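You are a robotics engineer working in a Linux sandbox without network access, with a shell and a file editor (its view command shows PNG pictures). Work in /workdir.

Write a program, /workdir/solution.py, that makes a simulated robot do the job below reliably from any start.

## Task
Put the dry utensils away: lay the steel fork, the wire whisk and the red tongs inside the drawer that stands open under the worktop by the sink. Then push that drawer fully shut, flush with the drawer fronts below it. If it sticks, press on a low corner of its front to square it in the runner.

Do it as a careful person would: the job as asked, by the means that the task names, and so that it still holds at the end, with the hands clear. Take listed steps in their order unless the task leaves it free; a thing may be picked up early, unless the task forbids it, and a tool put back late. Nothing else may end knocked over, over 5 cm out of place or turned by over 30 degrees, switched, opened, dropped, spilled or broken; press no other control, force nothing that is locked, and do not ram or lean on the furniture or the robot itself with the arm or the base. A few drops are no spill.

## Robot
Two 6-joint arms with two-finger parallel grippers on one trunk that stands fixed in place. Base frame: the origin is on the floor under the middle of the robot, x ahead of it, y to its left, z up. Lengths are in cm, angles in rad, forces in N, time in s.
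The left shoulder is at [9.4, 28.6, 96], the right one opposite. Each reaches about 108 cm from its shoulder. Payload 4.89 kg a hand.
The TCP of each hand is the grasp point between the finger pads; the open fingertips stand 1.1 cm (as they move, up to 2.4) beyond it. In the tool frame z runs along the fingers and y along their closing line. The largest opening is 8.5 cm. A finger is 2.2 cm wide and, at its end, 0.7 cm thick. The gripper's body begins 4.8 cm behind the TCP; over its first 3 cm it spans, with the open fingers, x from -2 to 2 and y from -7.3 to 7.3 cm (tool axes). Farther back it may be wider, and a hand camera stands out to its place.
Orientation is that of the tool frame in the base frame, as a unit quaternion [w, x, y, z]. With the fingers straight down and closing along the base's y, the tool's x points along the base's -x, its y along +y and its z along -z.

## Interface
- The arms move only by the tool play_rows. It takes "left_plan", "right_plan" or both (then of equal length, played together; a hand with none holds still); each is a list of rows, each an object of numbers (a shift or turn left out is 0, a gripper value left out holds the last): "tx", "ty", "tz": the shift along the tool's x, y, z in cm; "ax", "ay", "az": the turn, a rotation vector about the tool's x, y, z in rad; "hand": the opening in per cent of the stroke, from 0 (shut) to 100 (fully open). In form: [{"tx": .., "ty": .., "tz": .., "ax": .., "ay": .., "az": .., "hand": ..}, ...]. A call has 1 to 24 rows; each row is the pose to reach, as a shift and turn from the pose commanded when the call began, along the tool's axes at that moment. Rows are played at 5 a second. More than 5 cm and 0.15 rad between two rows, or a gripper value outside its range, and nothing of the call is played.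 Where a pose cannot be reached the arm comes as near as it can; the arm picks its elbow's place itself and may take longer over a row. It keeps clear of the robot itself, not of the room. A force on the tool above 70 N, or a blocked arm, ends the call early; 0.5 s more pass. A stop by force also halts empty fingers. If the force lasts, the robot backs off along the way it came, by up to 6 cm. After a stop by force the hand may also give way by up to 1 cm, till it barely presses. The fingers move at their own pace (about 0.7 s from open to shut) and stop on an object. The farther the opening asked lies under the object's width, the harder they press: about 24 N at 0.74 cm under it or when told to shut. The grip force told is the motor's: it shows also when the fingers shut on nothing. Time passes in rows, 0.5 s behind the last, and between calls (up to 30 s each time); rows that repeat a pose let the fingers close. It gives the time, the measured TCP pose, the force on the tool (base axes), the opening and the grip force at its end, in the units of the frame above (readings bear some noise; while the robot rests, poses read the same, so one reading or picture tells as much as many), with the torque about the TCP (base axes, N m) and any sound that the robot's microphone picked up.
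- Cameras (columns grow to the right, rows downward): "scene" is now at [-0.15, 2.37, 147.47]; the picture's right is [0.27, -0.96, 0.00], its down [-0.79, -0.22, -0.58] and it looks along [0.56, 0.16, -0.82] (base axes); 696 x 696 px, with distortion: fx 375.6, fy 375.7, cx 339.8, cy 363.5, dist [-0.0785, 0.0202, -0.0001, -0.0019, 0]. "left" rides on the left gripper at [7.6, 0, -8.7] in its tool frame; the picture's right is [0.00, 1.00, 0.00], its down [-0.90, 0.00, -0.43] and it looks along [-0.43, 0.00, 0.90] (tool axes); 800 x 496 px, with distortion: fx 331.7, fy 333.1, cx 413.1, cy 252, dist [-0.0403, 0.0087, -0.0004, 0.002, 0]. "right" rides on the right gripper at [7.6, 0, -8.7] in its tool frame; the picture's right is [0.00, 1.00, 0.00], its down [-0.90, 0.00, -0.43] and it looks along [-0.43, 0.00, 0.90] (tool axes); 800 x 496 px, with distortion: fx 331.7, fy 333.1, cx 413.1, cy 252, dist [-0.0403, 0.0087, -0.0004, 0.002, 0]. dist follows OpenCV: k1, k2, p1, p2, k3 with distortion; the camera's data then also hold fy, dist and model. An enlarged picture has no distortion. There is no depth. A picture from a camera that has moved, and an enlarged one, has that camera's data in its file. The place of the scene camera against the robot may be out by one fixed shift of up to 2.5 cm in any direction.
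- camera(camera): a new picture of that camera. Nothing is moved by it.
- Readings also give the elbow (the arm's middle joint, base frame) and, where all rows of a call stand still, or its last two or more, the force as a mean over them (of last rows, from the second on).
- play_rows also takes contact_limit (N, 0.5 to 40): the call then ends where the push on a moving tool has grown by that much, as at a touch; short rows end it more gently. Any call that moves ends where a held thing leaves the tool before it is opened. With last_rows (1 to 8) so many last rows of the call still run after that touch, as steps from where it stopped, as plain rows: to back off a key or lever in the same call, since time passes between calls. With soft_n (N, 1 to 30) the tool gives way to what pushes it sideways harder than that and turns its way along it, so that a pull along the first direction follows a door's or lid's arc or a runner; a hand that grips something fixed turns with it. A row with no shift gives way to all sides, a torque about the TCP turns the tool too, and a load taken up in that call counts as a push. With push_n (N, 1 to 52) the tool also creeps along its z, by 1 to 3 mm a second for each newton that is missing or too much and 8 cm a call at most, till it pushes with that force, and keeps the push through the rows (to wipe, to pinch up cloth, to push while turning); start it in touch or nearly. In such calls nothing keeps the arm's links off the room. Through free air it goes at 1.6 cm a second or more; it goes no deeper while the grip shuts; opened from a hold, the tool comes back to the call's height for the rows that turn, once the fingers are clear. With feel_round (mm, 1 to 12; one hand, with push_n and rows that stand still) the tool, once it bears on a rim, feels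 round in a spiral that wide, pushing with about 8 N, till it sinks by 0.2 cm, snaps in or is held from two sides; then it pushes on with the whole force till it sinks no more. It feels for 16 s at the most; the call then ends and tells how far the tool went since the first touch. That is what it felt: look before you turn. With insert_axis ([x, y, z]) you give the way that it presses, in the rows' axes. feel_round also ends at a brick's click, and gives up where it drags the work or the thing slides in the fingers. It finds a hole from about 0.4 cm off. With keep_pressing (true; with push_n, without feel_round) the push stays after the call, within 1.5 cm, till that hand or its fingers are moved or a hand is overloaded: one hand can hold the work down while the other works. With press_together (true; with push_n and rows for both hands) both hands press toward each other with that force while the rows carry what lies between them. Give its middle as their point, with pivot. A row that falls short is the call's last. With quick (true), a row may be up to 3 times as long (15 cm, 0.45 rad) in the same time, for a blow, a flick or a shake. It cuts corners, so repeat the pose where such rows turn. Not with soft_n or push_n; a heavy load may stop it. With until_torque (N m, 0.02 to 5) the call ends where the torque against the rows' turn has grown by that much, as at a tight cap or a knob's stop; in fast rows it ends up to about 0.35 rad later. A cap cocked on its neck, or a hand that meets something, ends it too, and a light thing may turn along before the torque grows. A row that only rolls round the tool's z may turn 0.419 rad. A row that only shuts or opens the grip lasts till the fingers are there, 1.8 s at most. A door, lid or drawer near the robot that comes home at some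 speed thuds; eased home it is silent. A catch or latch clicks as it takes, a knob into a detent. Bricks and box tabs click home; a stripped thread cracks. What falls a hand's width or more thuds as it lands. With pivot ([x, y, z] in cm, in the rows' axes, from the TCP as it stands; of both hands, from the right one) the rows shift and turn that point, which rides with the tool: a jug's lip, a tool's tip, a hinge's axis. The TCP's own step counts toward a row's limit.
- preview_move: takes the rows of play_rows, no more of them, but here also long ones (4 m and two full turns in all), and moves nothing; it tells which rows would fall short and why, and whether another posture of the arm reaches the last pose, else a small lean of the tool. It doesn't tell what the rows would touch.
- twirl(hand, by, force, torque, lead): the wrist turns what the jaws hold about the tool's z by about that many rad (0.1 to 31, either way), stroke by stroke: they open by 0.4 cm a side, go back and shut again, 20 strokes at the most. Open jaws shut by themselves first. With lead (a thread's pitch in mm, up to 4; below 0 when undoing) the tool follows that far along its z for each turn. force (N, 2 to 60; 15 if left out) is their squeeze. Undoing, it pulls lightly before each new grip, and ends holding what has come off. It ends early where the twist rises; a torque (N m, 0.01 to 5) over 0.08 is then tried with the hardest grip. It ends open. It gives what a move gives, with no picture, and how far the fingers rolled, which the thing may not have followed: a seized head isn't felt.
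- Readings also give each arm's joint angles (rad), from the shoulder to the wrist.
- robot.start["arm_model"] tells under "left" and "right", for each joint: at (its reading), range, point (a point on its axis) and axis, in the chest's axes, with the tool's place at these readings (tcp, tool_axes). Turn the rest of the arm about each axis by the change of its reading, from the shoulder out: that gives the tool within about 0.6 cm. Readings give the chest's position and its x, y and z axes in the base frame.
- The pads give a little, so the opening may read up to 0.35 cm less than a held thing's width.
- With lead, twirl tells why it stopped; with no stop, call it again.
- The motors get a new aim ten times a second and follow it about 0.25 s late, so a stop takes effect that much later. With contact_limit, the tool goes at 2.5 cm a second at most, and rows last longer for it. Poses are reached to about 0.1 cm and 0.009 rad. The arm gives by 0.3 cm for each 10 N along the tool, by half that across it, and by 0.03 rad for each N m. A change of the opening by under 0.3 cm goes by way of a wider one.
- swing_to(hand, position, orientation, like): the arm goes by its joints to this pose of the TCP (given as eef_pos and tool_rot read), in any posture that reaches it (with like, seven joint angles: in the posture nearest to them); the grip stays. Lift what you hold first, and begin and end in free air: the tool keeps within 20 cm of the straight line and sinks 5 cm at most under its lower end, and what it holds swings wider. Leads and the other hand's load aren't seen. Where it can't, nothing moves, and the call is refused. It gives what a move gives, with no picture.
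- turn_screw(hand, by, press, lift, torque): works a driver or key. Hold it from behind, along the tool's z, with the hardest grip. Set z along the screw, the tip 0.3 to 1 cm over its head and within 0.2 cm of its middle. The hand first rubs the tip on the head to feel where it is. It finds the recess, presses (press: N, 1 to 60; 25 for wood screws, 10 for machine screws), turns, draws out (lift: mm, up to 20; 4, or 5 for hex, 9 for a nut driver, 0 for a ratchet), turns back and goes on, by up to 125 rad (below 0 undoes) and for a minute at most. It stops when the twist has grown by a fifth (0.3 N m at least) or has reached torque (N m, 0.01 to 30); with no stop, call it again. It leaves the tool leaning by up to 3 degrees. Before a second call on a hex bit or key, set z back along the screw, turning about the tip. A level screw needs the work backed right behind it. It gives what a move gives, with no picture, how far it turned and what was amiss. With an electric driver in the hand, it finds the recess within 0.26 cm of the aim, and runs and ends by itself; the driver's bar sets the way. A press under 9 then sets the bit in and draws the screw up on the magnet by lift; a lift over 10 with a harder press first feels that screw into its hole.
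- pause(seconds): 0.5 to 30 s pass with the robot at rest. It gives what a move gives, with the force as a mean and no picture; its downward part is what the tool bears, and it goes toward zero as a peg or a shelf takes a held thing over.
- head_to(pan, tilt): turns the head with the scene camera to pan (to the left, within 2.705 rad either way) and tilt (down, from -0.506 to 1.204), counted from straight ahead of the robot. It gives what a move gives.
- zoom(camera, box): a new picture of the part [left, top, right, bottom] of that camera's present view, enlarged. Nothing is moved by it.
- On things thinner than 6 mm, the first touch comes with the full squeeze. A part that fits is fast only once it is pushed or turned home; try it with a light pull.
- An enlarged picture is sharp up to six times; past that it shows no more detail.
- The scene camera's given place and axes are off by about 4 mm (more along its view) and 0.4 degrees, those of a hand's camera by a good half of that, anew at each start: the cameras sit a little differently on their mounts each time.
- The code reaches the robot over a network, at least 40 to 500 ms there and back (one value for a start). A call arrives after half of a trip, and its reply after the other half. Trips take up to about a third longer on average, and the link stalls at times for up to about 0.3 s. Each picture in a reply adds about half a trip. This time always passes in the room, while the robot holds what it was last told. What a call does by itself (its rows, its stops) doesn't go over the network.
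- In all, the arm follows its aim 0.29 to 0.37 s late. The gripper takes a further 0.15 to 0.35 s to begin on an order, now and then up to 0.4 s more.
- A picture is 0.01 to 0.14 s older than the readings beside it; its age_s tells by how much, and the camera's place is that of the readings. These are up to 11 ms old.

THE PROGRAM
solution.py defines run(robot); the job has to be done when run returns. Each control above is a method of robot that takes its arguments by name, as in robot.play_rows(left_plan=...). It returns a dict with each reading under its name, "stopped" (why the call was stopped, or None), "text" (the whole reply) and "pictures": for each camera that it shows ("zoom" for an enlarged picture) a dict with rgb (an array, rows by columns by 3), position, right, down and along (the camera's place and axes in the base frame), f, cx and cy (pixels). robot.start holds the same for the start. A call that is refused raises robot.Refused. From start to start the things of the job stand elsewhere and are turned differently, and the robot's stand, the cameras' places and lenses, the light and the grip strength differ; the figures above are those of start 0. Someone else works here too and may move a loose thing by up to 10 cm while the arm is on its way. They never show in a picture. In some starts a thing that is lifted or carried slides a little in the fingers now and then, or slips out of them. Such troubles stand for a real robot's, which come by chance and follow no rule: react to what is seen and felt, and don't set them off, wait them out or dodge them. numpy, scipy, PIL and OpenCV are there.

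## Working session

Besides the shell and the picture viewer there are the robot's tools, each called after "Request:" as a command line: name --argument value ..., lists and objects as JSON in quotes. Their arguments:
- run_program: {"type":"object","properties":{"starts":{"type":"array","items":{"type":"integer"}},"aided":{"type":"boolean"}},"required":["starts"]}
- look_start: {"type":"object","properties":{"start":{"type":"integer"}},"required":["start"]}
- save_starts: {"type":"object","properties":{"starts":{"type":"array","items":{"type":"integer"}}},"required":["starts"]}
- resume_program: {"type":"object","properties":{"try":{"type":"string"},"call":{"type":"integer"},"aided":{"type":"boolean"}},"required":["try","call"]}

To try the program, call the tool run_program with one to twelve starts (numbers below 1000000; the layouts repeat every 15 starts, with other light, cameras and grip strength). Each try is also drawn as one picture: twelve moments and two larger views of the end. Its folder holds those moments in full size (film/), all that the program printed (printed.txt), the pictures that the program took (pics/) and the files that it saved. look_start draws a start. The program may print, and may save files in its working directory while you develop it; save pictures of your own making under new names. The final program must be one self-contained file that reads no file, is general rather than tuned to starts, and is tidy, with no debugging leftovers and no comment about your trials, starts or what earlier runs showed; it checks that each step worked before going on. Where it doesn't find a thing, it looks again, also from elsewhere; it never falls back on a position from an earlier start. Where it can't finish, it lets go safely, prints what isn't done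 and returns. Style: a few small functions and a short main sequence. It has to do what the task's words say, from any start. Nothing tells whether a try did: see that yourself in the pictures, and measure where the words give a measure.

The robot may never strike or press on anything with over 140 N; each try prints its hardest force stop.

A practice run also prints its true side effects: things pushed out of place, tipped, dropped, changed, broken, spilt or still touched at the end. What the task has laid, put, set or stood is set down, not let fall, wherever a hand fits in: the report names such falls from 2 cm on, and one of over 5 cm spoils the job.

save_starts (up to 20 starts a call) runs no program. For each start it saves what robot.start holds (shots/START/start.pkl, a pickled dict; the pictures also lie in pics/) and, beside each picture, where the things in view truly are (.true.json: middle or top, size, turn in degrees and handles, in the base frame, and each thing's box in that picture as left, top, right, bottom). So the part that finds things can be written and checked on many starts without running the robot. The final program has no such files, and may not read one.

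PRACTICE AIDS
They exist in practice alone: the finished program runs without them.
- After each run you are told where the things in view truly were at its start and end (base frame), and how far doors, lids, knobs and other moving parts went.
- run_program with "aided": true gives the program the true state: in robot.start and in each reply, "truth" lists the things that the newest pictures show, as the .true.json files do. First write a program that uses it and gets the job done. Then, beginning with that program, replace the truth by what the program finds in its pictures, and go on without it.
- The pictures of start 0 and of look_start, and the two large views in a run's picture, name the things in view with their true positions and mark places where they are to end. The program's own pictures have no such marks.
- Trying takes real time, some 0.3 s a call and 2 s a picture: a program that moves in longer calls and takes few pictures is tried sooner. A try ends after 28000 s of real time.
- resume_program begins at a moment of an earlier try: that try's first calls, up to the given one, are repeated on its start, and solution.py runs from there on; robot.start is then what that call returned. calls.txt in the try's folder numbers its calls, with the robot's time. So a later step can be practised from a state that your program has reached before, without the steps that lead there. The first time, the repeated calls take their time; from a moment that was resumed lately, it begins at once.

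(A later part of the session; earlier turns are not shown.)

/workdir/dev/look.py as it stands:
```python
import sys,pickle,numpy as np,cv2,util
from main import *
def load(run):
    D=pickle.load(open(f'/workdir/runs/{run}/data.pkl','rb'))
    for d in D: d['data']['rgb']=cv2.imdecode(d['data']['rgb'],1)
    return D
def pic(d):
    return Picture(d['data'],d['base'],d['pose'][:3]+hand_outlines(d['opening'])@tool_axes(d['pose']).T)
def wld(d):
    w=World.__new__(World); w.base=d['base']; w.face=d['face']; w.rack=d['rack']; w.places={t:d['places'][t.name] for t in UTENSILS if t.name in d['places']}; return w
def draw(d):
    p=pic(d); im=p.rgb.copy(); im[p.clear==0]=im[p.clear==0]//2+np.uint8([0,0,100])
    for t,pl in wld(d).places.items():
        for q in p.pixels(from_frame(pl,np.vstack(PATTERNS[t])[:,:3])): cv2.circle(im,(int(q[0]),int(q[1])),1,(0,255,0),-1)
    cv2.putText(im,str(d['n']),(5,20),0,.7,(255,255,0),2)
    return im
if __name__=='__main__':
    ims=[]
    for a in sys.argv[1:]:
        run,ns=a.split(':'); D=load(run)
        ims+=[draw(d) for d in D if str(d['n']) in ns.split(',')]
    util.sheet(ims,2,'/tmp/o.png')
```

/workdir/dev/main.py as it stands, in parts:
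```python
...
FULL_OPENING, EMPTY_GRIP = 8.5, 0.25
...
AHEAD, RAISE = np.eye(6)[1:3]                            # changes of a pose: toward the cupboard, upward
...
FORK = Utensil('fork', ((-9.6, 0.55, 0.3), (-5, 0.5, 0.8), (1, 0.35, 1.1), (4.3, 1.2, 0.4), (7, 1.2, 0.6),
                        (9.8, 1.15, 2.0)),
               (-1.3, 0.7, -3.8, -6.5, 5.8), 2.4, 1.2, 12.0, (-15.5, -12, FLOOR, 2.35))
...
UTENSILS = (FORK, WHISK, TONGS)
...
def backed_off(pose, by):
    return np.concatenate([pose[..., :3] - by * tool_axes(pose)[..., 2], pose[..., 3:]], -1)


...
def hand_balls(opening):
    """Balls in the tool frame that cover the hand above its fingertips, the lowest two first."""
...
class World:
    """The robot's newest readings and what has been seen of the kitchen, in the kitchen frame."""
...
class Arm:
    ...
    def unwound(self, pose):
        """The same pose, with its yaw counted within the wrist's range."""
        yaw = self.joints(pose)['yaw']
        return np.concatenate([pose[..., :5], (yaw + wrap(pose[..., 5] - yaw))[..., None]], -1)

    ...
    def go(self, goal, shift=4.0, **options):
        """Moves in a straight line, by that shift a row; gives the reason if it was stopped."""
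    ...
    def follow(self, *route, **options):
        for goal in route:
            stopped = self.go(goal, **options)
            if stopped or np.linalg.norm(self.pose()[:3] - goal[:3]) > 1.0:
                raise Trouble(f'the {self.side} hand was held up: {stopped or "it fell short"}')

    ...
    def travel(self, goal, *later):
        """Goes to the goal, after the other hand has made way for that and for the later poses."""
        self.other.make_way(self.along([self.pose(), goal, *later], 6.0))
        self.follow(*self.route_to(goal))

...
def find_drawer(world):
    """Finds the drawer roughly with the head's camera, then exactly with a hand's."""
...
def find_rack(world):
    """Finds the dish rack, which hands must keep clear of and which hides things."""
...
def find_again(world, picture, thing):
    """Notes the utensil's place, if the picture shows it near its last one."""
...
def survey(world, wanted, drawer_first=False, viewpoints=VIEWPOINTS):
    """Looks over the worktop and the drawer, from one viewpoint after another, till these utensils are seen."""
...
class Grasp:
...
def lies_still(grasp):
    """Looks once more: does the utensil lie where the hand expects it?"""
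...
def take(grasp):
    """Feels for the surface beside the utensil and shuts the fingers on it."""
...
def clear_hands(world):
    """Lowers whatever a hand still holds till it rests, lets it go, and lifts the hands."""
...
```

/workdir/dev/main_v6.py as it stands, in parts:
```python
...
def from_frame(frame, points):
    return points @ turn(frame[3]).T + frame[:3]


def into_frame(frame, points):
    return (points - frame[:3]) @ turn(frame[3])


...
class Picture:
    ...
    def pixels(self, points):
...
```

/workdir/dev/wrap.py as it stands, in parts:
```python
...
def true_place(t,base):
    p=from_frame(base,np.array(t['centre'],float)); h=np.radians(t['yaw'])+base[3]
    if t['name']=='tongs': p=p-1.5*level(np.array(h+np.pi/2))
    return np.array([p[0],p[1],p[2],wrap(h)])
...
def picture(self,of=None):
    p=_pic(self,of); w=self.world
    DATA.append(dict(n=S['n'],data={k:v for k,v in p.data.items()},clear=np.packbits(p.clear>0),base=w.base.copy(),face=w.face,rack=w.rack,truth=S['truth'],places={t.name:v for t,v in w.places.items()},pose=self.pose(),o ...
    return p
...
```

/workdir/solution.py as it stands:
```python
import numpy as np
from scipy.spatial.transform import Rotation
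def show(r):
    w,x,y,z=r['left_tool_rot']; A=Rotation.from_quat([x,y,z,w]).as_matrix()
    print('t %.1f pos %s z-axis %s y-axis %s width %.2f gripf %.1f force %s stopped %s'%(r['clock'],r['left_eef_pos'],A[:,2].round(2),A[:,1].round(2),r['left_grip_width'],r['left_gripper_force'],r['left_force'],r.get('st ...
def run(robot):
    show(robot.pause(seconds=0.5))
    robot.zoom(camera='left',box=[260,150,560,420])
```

```bash
cd /workdir; cat > dev/wrap_roll.py <<'E'
"""dev: how well does the fork stay in a hand that leans across it?"""
import wrap,main
from wrap import *
def run(robot):
    w=World(robot); main.find_drawer(w); main.find_rack(w); main.survey(w,list(UTENSILS))
    k=int(abs(w.readings['left_force'][0])*10+abs(w.readings['right_force'][1])*10); r=np.random.default_rng(k)
    trials=[(0,-1.3,0)]+[(ro,g,p) for ro in (12,18,25,35) for g,p in ((-1.3,0),(0.7,25),(5.8,0))]
    trials=[trials[0]]+[trials[1:][i] for i in np.argsort([t[0]+r.uniform(0,12) for t in trials[1:]])]
    for ro,grip,pitch in trials:
        if FORK not in w.places: print('fork not found',S['truth'].get('fork',{}).get('centre')); return
        opts=[]
        for arm in w.arms:
            for flip in (0,np.pi):
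                for sp in (1,-1):
                    for sr in (1,-1):
                        g=Grasp(arm,FORK,w.places[FORK],grip,flip,np.radians(pitch*sp),np.radians(ro*sr),1.2); pose=g.pose(g.place)
                        poses=np.array([backed_off(pose,by) for by in (0.3,4,9,13)]+[pose+RAISE*6])
                        room=arm.room(poses,np.vstack([hand_balls(g.opening),hand_balls(g.shut)[:2]]),but=FORK).min()
                        opts.append((min(room,.8)-.001*np.linalg.norm((arm.unwound(pose)-arm.pose())*[1,1,1,0,0,20]),len(opts),g))
        room,_,g=max(opts)
        if room<.3: print(ro,grip,pitch,'no room'); continue
        arm=g.arm
        try:
            for _ in range(3):
                pose=g.pose(w.places[FORK]); g.place=w.places[FORK]; arm.travel(backed_off(pose,13),pose); arm.grip(FULL_OPENING)
                if lies_still(g): break
            arm.grip(g.opening); arm.follow(backed_off(g.pose(w.places[FORK]),5)); lies_still(g)
            main.take(g); start=arm.pose(); O=[arm.opening]
            for n in range(7):
                st=arm.go(start+RAISE*(3+2*(n%2))-AHEAD*4*(n%2),shift=0.8); O.append(arm.opening)
                if st or arm.opening<.05: break
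            arm.go(start,shift=.5,contact_limit=5); O.append(arm.opening); arm.grip(3); arm.follow(backed_off(arm.pose(),13)); arm.grip(FULL_OPENING)
            ok=find_again(w,arm.picture(),FORK)
            print('roll',ro,'grip',grip,'pitch',pitch,' '.join('%.2f'%o for o in O),'z %.1f'%S['truth']['fork']['centre'][2] if 'fork' in S['truth'] else '',ok)
            if not ok: main.survey(w,[FORK])
        except Trouble as t:
            print(ro,grip,pitch,t); main.clear_hands(w); main.survey(w,[FORK])
E
printf "import sys; sys.path.insert(0,'/workdir/dev')\nfrom wrap_roll import run\n" > solution.py
```

```text
(no output)
```

Request:
run_program --starts '[195,199,206,210]' --aided true

```text
start 195: the program ran to its end; ended at 453 s after 283 calls; force stops 0; side effects: none; picture: runs/032_start195/film.png
truly, at the start (base frame, cm): fork middle [55.6, 54.2, 92.1], turned 126.0 degrees; top sink drawer inside top [59.2, 18.4, 76.8], turned -45.0 degrees; whisk middle [64.2, 22.6, 93.7], turned 173.0 degrees; tongs middle [41.7, 39.7, 92.5], turned -33.0 degrees; top sink drawer middle [54.5, 13.7, 78.7], slid to 30.0 (shut 0.0, open 47.5); dish rack middle [89.8, 37.5, 97.3], turned -45.0 degrees; sponge middle [58.0, 69.3, 92.6]; dish brush middle [74.2, 67.2, 93.0], turned 25.0 degrees; second sink drawer middle [75.7, 34.9, 64.1], slid to 0.0 (shut 0.0, open 47.5)
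truly, at the end (base frame, cm): fork middle [55.5, 54.1, 92.1], turned 124.0 degrees; top sink drawer inside top [59.2, 18.4, 76.8], turned -45.0 degrees; whisk middle [64.2, 22.6, 93.7], turned 173.0 degrees; tongs middle [41.7, 39.7, 92.5], turned -33.0 degrees; top sink drawer middle [54.5, 13.7, 78.7], slid to 30.0 (shut 0.0, open 47.5)
truly, parts that move: top sink drawer slides from 0 (shut) to 475 (open) mm: 300 at the start, 300 to 300 on the way, 300 at the end; second sink drawer slides from 0 (shut) to 475 (open) mm: 0 at the start, 0 to 0 on the way, 0 at the end; tap lever turns from 0 (shut) to 40 (open) degrees: 0 at the start, 0 to 0 on the way, 0 at the end
roll 0 grip -1.3 pitch 0 0.84 0.84 0.84 0.84 0.84 0.84 0.84 0.84 0.84 z 92.1 True
roll 12 grip -1.3 pitch 0 0.84 0.84 0.84 0.84 0.84 0.84 0.84 0.84 0.84 z 92.1 True
roll 12 grip 0.7 pitch 25 1.13 0.24 0.24 0.01 0.01 z 91.2 True
18 -1.3 0 the fingers missed the fork
roll 12 grip 5.8 pitch 0 2.48 2.48 2.48 2.48 2.48 2.48 2.48 2.48 2.48 z 91.2 True
18 0.7 25 the fingers missed the fork
25 -1.3 0 the fingers missed the fork
25 0.7 25 the fingers missed the fork
roll 18 grip 5.8 pitch 0 2.41 2.41 2.41 2.41 2.41 2.41 2.41 2.41 2.41 z 91.2 True
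roll 25 grip 5.8 pitch 0 2.35 2.35 1.78 0.01 0.01 z 92.1 True
roll 35 grip 0.7 pitch 25 0.56 0.27 0.27 0.27 0.27 0.27 0.27 0.27 0.27 z 92.1 True
35 5.8 0 the fingers missed the fork
35 -1.3 0 the fingers missed the fork

start 199: the program ran to its end; ended at 154 s after 104 calls; force stops 0; side effects: none; picture: runs/032_start199/film.png
truly, at the start (base frame, cm): fork middle [60.2, 53.7, 92.1], turned -53.0 degrees; top sink drawer inside top [59.2, 18.4, 76.8], turned -45.0 degrees; whisk middle [69.2, 17.3, 93.7], turned 119.0 degrees; tongs middle [47.6, 37.8, 92.5], turned 104.0 degrees; top sink drawer middle [54.5, 13.7, 78.7], slid to 30.0 (shut 0.0, open 47.5); sponge middle [58.0, 69.3, 92.6]; washing-up liquid middle [69.3, 83.4, 102.2], turned -45.0 degrees; dish brush middle [74.2, 67.2, 93.0], turned 25.0 degrees
truly, at the end (base frame, cm): fork middle [61.5, 55.4, 91.9], turned -57.0 degrees; top sink drawer inside top [59.2, 18.4, 76.8], turned -45.0 degrees; whisk middle [69.2, 17.3, 93.7], turned 119.0 degrees; tongs middle [47.6, 37.8, 92.5], turned 104.0 degrees; top sink drawer middle [54.5, 13.7, 78.7], slid to 30.0 (shut 0.0, open 47.5)
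truly, parts that move: top sink drawer slides from 0 (shut) to 475 (open) mm: 300 at the start, 300 to 300 on the way, 300 at the end; second sink drawer slides from 0 (shut) to 475 (open) mm: 0 at the start, 0 to 0 on the way, 0 at the end
roll 0 grip -1.3 pitch 0 0.83 0.83 0.83 0.83 0.83 0.83 0.83 0.83 0.83 z 92.1 True
roll 12 grip 0.7 pitch 25 0.71 0.75 0.00 0.00 z 92.1 True
12 5.8 0 no room
roll 12 grip -1.3 pitch 0 0.89 0.35 0.35 0.35 0.35 0.35 0.35 0.35 0.35 z 91.9 False
fork not found [61.5, 55.4, 91.9]

start 206: the program ran to its end; ended at 370 s after 199 calls; force stops 0; side effects: none; picture: runs/032_start206/film.png
truly, at the start (base frame, cm): fork middle [51.9, 48.1, 92.1], turned -56.0 degrees; top sink drawer inside top [59.2, 11.3, 76.8], turned -45.0 degrees; whisk middle [68.9, 12.7, 93.7], turned -66.0 degrees; tongs middle [46.4, 31.6, 92.3], turned -13.0 degrees; top sink drawer middle [54.5, 6.6, 78.7], slid to 30.0 (shut 0.0, open 47.5); sponge middle [58.0, 62.2, 92.6]
truly, at the end (base frame, cm): fork middle [56.0, 51.0, 92.3], turned -23.0 degrees; top sink drawer inside top [59.2, 11.3, 76.8], turned -45.0 degrees; whisk middle [68.9, 12.7, 93.7], turned -66.0 degrees; tongs middle [46.4, 31.6, 92.3], turned -13.0 degrees; top sink drawer middle [54.5, 6.6, 78.7], slid to 30.0 (shut 0.0, open 47.5)
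truly, parts that move: top sink drawer slides from 0 (shut) to 475 (open) mm: 300 at the start, 300 to 300 on the way, 300 at the end; second sink drawer slides from 0 (shut) to 475 (open) mm: 0 at the start, 0 to 0 on the way, 0 at the end
roll 0 grip -1.3 pitch 0 0.80 0.80 0.80 0.80 0.80 0.80 0.80 0.80 0.80 z 92.1 True
roll 18 grip 0.7 pitch 25 0.74 0.74 0.74 0.74 0.74 0.74 0.74 0.74 0.74 z 92.1 True
roll 18 grip -1.3 pitch 0 0.85 0.85 0.85 0.85 0.00 0.00 z 92.1 True
12 5.8 0 the fingers missed the fork
roll 12 grip 0.7 pitch 25 0.76 0.76 0.76 0.76 0.76 0.76 0.76 0.76 0.76 z 92.1 True
roll 12 grip -1.3 pitch 0 0.82 0.82 0.82 0.82 0.82 0.82 0.82 0.82 0.82 z 92.1 True
roll 25 grip 0.7 pitch 25 0.42 0.31 0.31 0.31 0.31 0.31 0.31 0.31 0.31 z 92.3 True
18 5.8 0 the fork could not be seen at the same place again
fork not found [56.0, 51.0, 92.3]

start 210: the program ran to its end; ended at 568 s after 314 calls; force stops 0; side effects: none; picture: runs/032_start210/film.png
truly, at the start (base frame, cm): fork middle [55.6, 54.2, 92.1], turned 126.0 degrees; top sink drawer inside top [59.2, 18.4, 76.8], turned -45.0 degrees; whisk middle [64.2, 22.6, 93.7], turned 173.0 degrees; tongs middle [41.7, 39.7, 92.5], turned -33.0 degrees; top sink drawer middle [54.5, 13.7, 78.7], slid to 30.0 (shut 0.0, open 47.5); sponge middle [58.0, 69.3, 92.6]; dish brush middle [74.2, 67.2, 93.0], turned 25.0 degrees; dish rack middle [89.8, 37.5, 97.3], turned -45.0 degrees; washing-up liquid middle [69.3, 83.4, 102.2], turned -45.0 degrees; second sink drawer middle [75.7, 34.9, 64.1], slid to 0.0 (shut 0.0, open 47.5)
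truly, at the end (base frame, cm): fork middle [55.9, 54.8, 92.1], turned 142.0 degrees; top sink drawer inside top [59.2, 18.4, 76.8], turned -45.0 degrees; whisk middle [64.2, 22.6, 93.7], turned 173.0 degrees; tongs middle [41.7, 39.7, 92.5], turned -33.0 degrees; top sink drawer middle [54.5, 13.7, 78.7], slid to 30.0 (shut 0.0, open 47.5)
truly, parts that move: top sink drawer slides from 0 (shut) to 475 (open) mm: 300 at the start, 300 to 300 on the way, 300 at the end; second sink drawer slides from 0 (shut) to 475 (open) mm: 0 at the start, 0 to 0 on the way, 0 at the end
roll 0 grip -1.3 pitch 0 0.82 0.82 0.82 0.82 0.82 0.82 0.82 0.82 0.82 z 92.1 True
12 5.8 0 the fingers missed the fork
roll 12 grip -1.3 pitch 0 0.86 0.86 0.86 0.86 0.86 0.86 0.86 0.86 0.86 z 92.1 True
18 5.8 0 the fingers missed the fork
roll 12 grip 0.7 pitch 25 1.12 1.12 1.12 1.12 1.07 1.07 1.07 1.07 1.07 z 92.1 True
25 5.8 0 the fingers missed the fork
roll 18 grip -1.3 pitch 0 0.81 0.31 0.31 0.31 0.31 0.31 0.31 0.31 0.31 z 92.1 True
roll 18 grip 0.7 pitch 25 1.02 1.02 1.02 1.02 1.02 1.02 1.02 1.02 1.02 z 92.1 True
roll 25 grip 0.7 pitch 25 0.83 0.27 0.27 0.27 0.27 0.27 0.27 0.27 0.27 z 91.9 False
25 -1.3 0 the fork could not be seen at the same place again
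roll 35 grip 0.7 pitch 25 0.44 0.32 0.32 0.32 0.32 0.32 0.32 0.32 0.32 z 92.1 True
35 5.8 0 the fingers missed the fork
35 -1.3 0 the fingers missed the fork
```

```bash
cd /workdir; cp dev/main_v6.py solution.py; cd dev; export OMP_NUM_THREADS=1 OPENBLAS_NUM_THREADS=1; cat > t33.py <<'E'
import look,sim2,util,pickle; from main import *
np.set_printoptions(suppress=True,linewidth=200,precision=2)
ims=[]; keep=[]
for run in ('032_start199','032_start206','032_start210','032_start195','022_start148'):
    for d in look.load(run):
        t=d['truth'].get('fork')
        if not t: continue
        z=t['centre'][2]; z=z-91 if z>88 else z-76.7
        if abs(z-1.1)>.07 and z<2: keep.append((run,d['n'],round(z,1),'dist' in d['data'] and bool(np.any(d['data']['dist']))))
print(keep)
for run,n in [k[:2] for k in keep if k[2]>.5][::3][:12]+[k[:2] for k in keep if k[2]<.5][:3]:
    d=[d for d in look.load(run) if d['n']==n][0]; P=look.pic(d); pl=sim2.true_place(d['truth']['fork'],d['base'])
    g=np.stack(np.meshgrid(np.arange(-14,14,.05),np.arange(5,-5,-.05)),-1); g=np.dstack([g,np.full(g.shape[:2],.9)])
    im=cv2.remap(P.rgb,P.pixels(from_frame(pl,g)),None,cv2.INTER_LINEAR); cv2.putText(im,'%s %d %s'%(run[-3:],n,into_frame(pl,P.eye).round()),(5,15),0,.5,(255,0,255),1); ims.append(im)
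while len(ims)%3: ims.append(ims[0]*0)
cv2.imwrite('/tmp/o.png',np.vstack([np.hstack(ims[k:k+3]) for k in range(0,len(ims),3)])[...,::-1])
E
python t33.py
```

```text
Traceback (most recent call last):
  File "/workdir/dev/t33.py", line 5, in <module>
    for d in look.load(run):
             ~~~~~~~~~^^^^^
  File "/workdir/dev/look.py", line 4, in load
    D=pickle.load(open(f'/workdir/runs/{run}/data.pkl','rb'))
                  ~~~~^^^^^^^^^^^^^^^^^^^^^^^^^^^^^^^^^^^^^^
FileNotFoundError: [Errno 2] No such file or directory: '/workdir/runs/032_start199/data.pkl'
```

View /tmp/o.png

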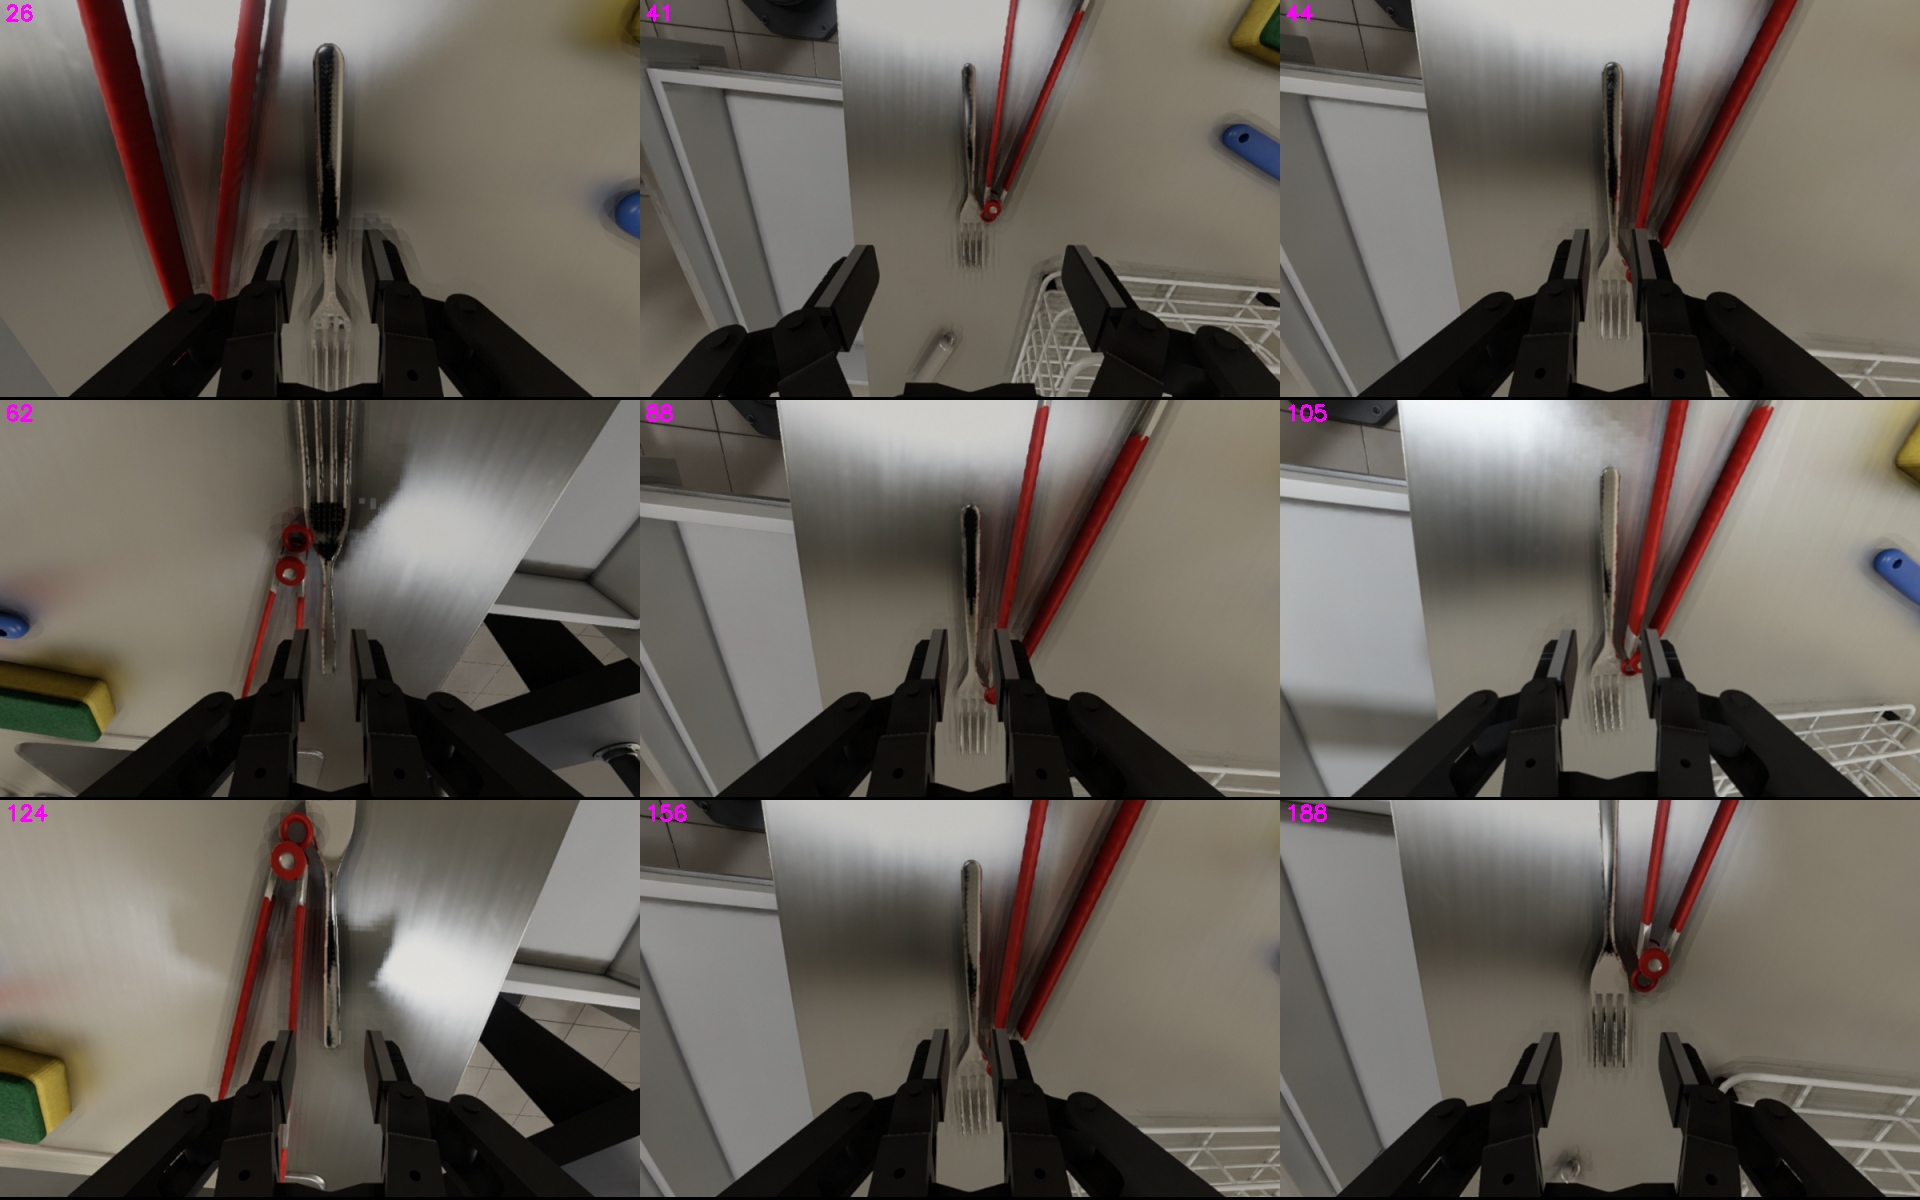

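```bash
cd /workdir; ls; ls dev; cmp dev/main.py solution.py && echo same; wc -l solution.py; ls tries 2>/dev/null | tail -30
```

```text
__pycache__
dev
pics
runs
shots
solution.py
start0
tab.py
L.pkl
R.pkl
R2.pkl
R2_old.pkl
R3_main.pkl
R3_v2.pkl
R3_v3.pkl
R3_vband.pkl
R3_vneutral.pkl
R3_vnone.pkl
__pycache__
chk.py
core.py
data.py
digest.py
ev.py
ev2.py
ev3.py
idx.pkl
kit.py
kit2.py
kit3.py
kit4.py
learn.py
lib.py
look.py
main.py
main_v0.py
main_v1.py
main_v2.py
main_v3.py
main_v4.py
main_v5.py
main_v6.py
marks.py
pics.py
raw.py
room.py
shape.py
show.py
show2.py
sight.py
sim.py
sim2.py
skills.py
sol_drop.py
sol_wrap.py
sweep.py
t1.py
t10.py
t11.py
t12.py
t13.py
t14.py
t15.py
t16.py
t17.py
t18.py
t19.py
t2.py
t20.py
t21.py
t22.py
t23.py
t24.py
t25.py
t26.py
t27.py
t28.py
t29.py
t3.py
t30.py
t31.py
t32.py
t33.py
t4.py
t5.py
t6.py
t7.py
t8.py
t9.py
tri.py
util.py
v2.py
v3.py
vband.py
vision.py
vneutral.py
vnone.py
wrap.py
wrap_corner.py
wrap_drop.py
wrap_drop2.py
wrap_roll.py
same
1050 solution.py
```

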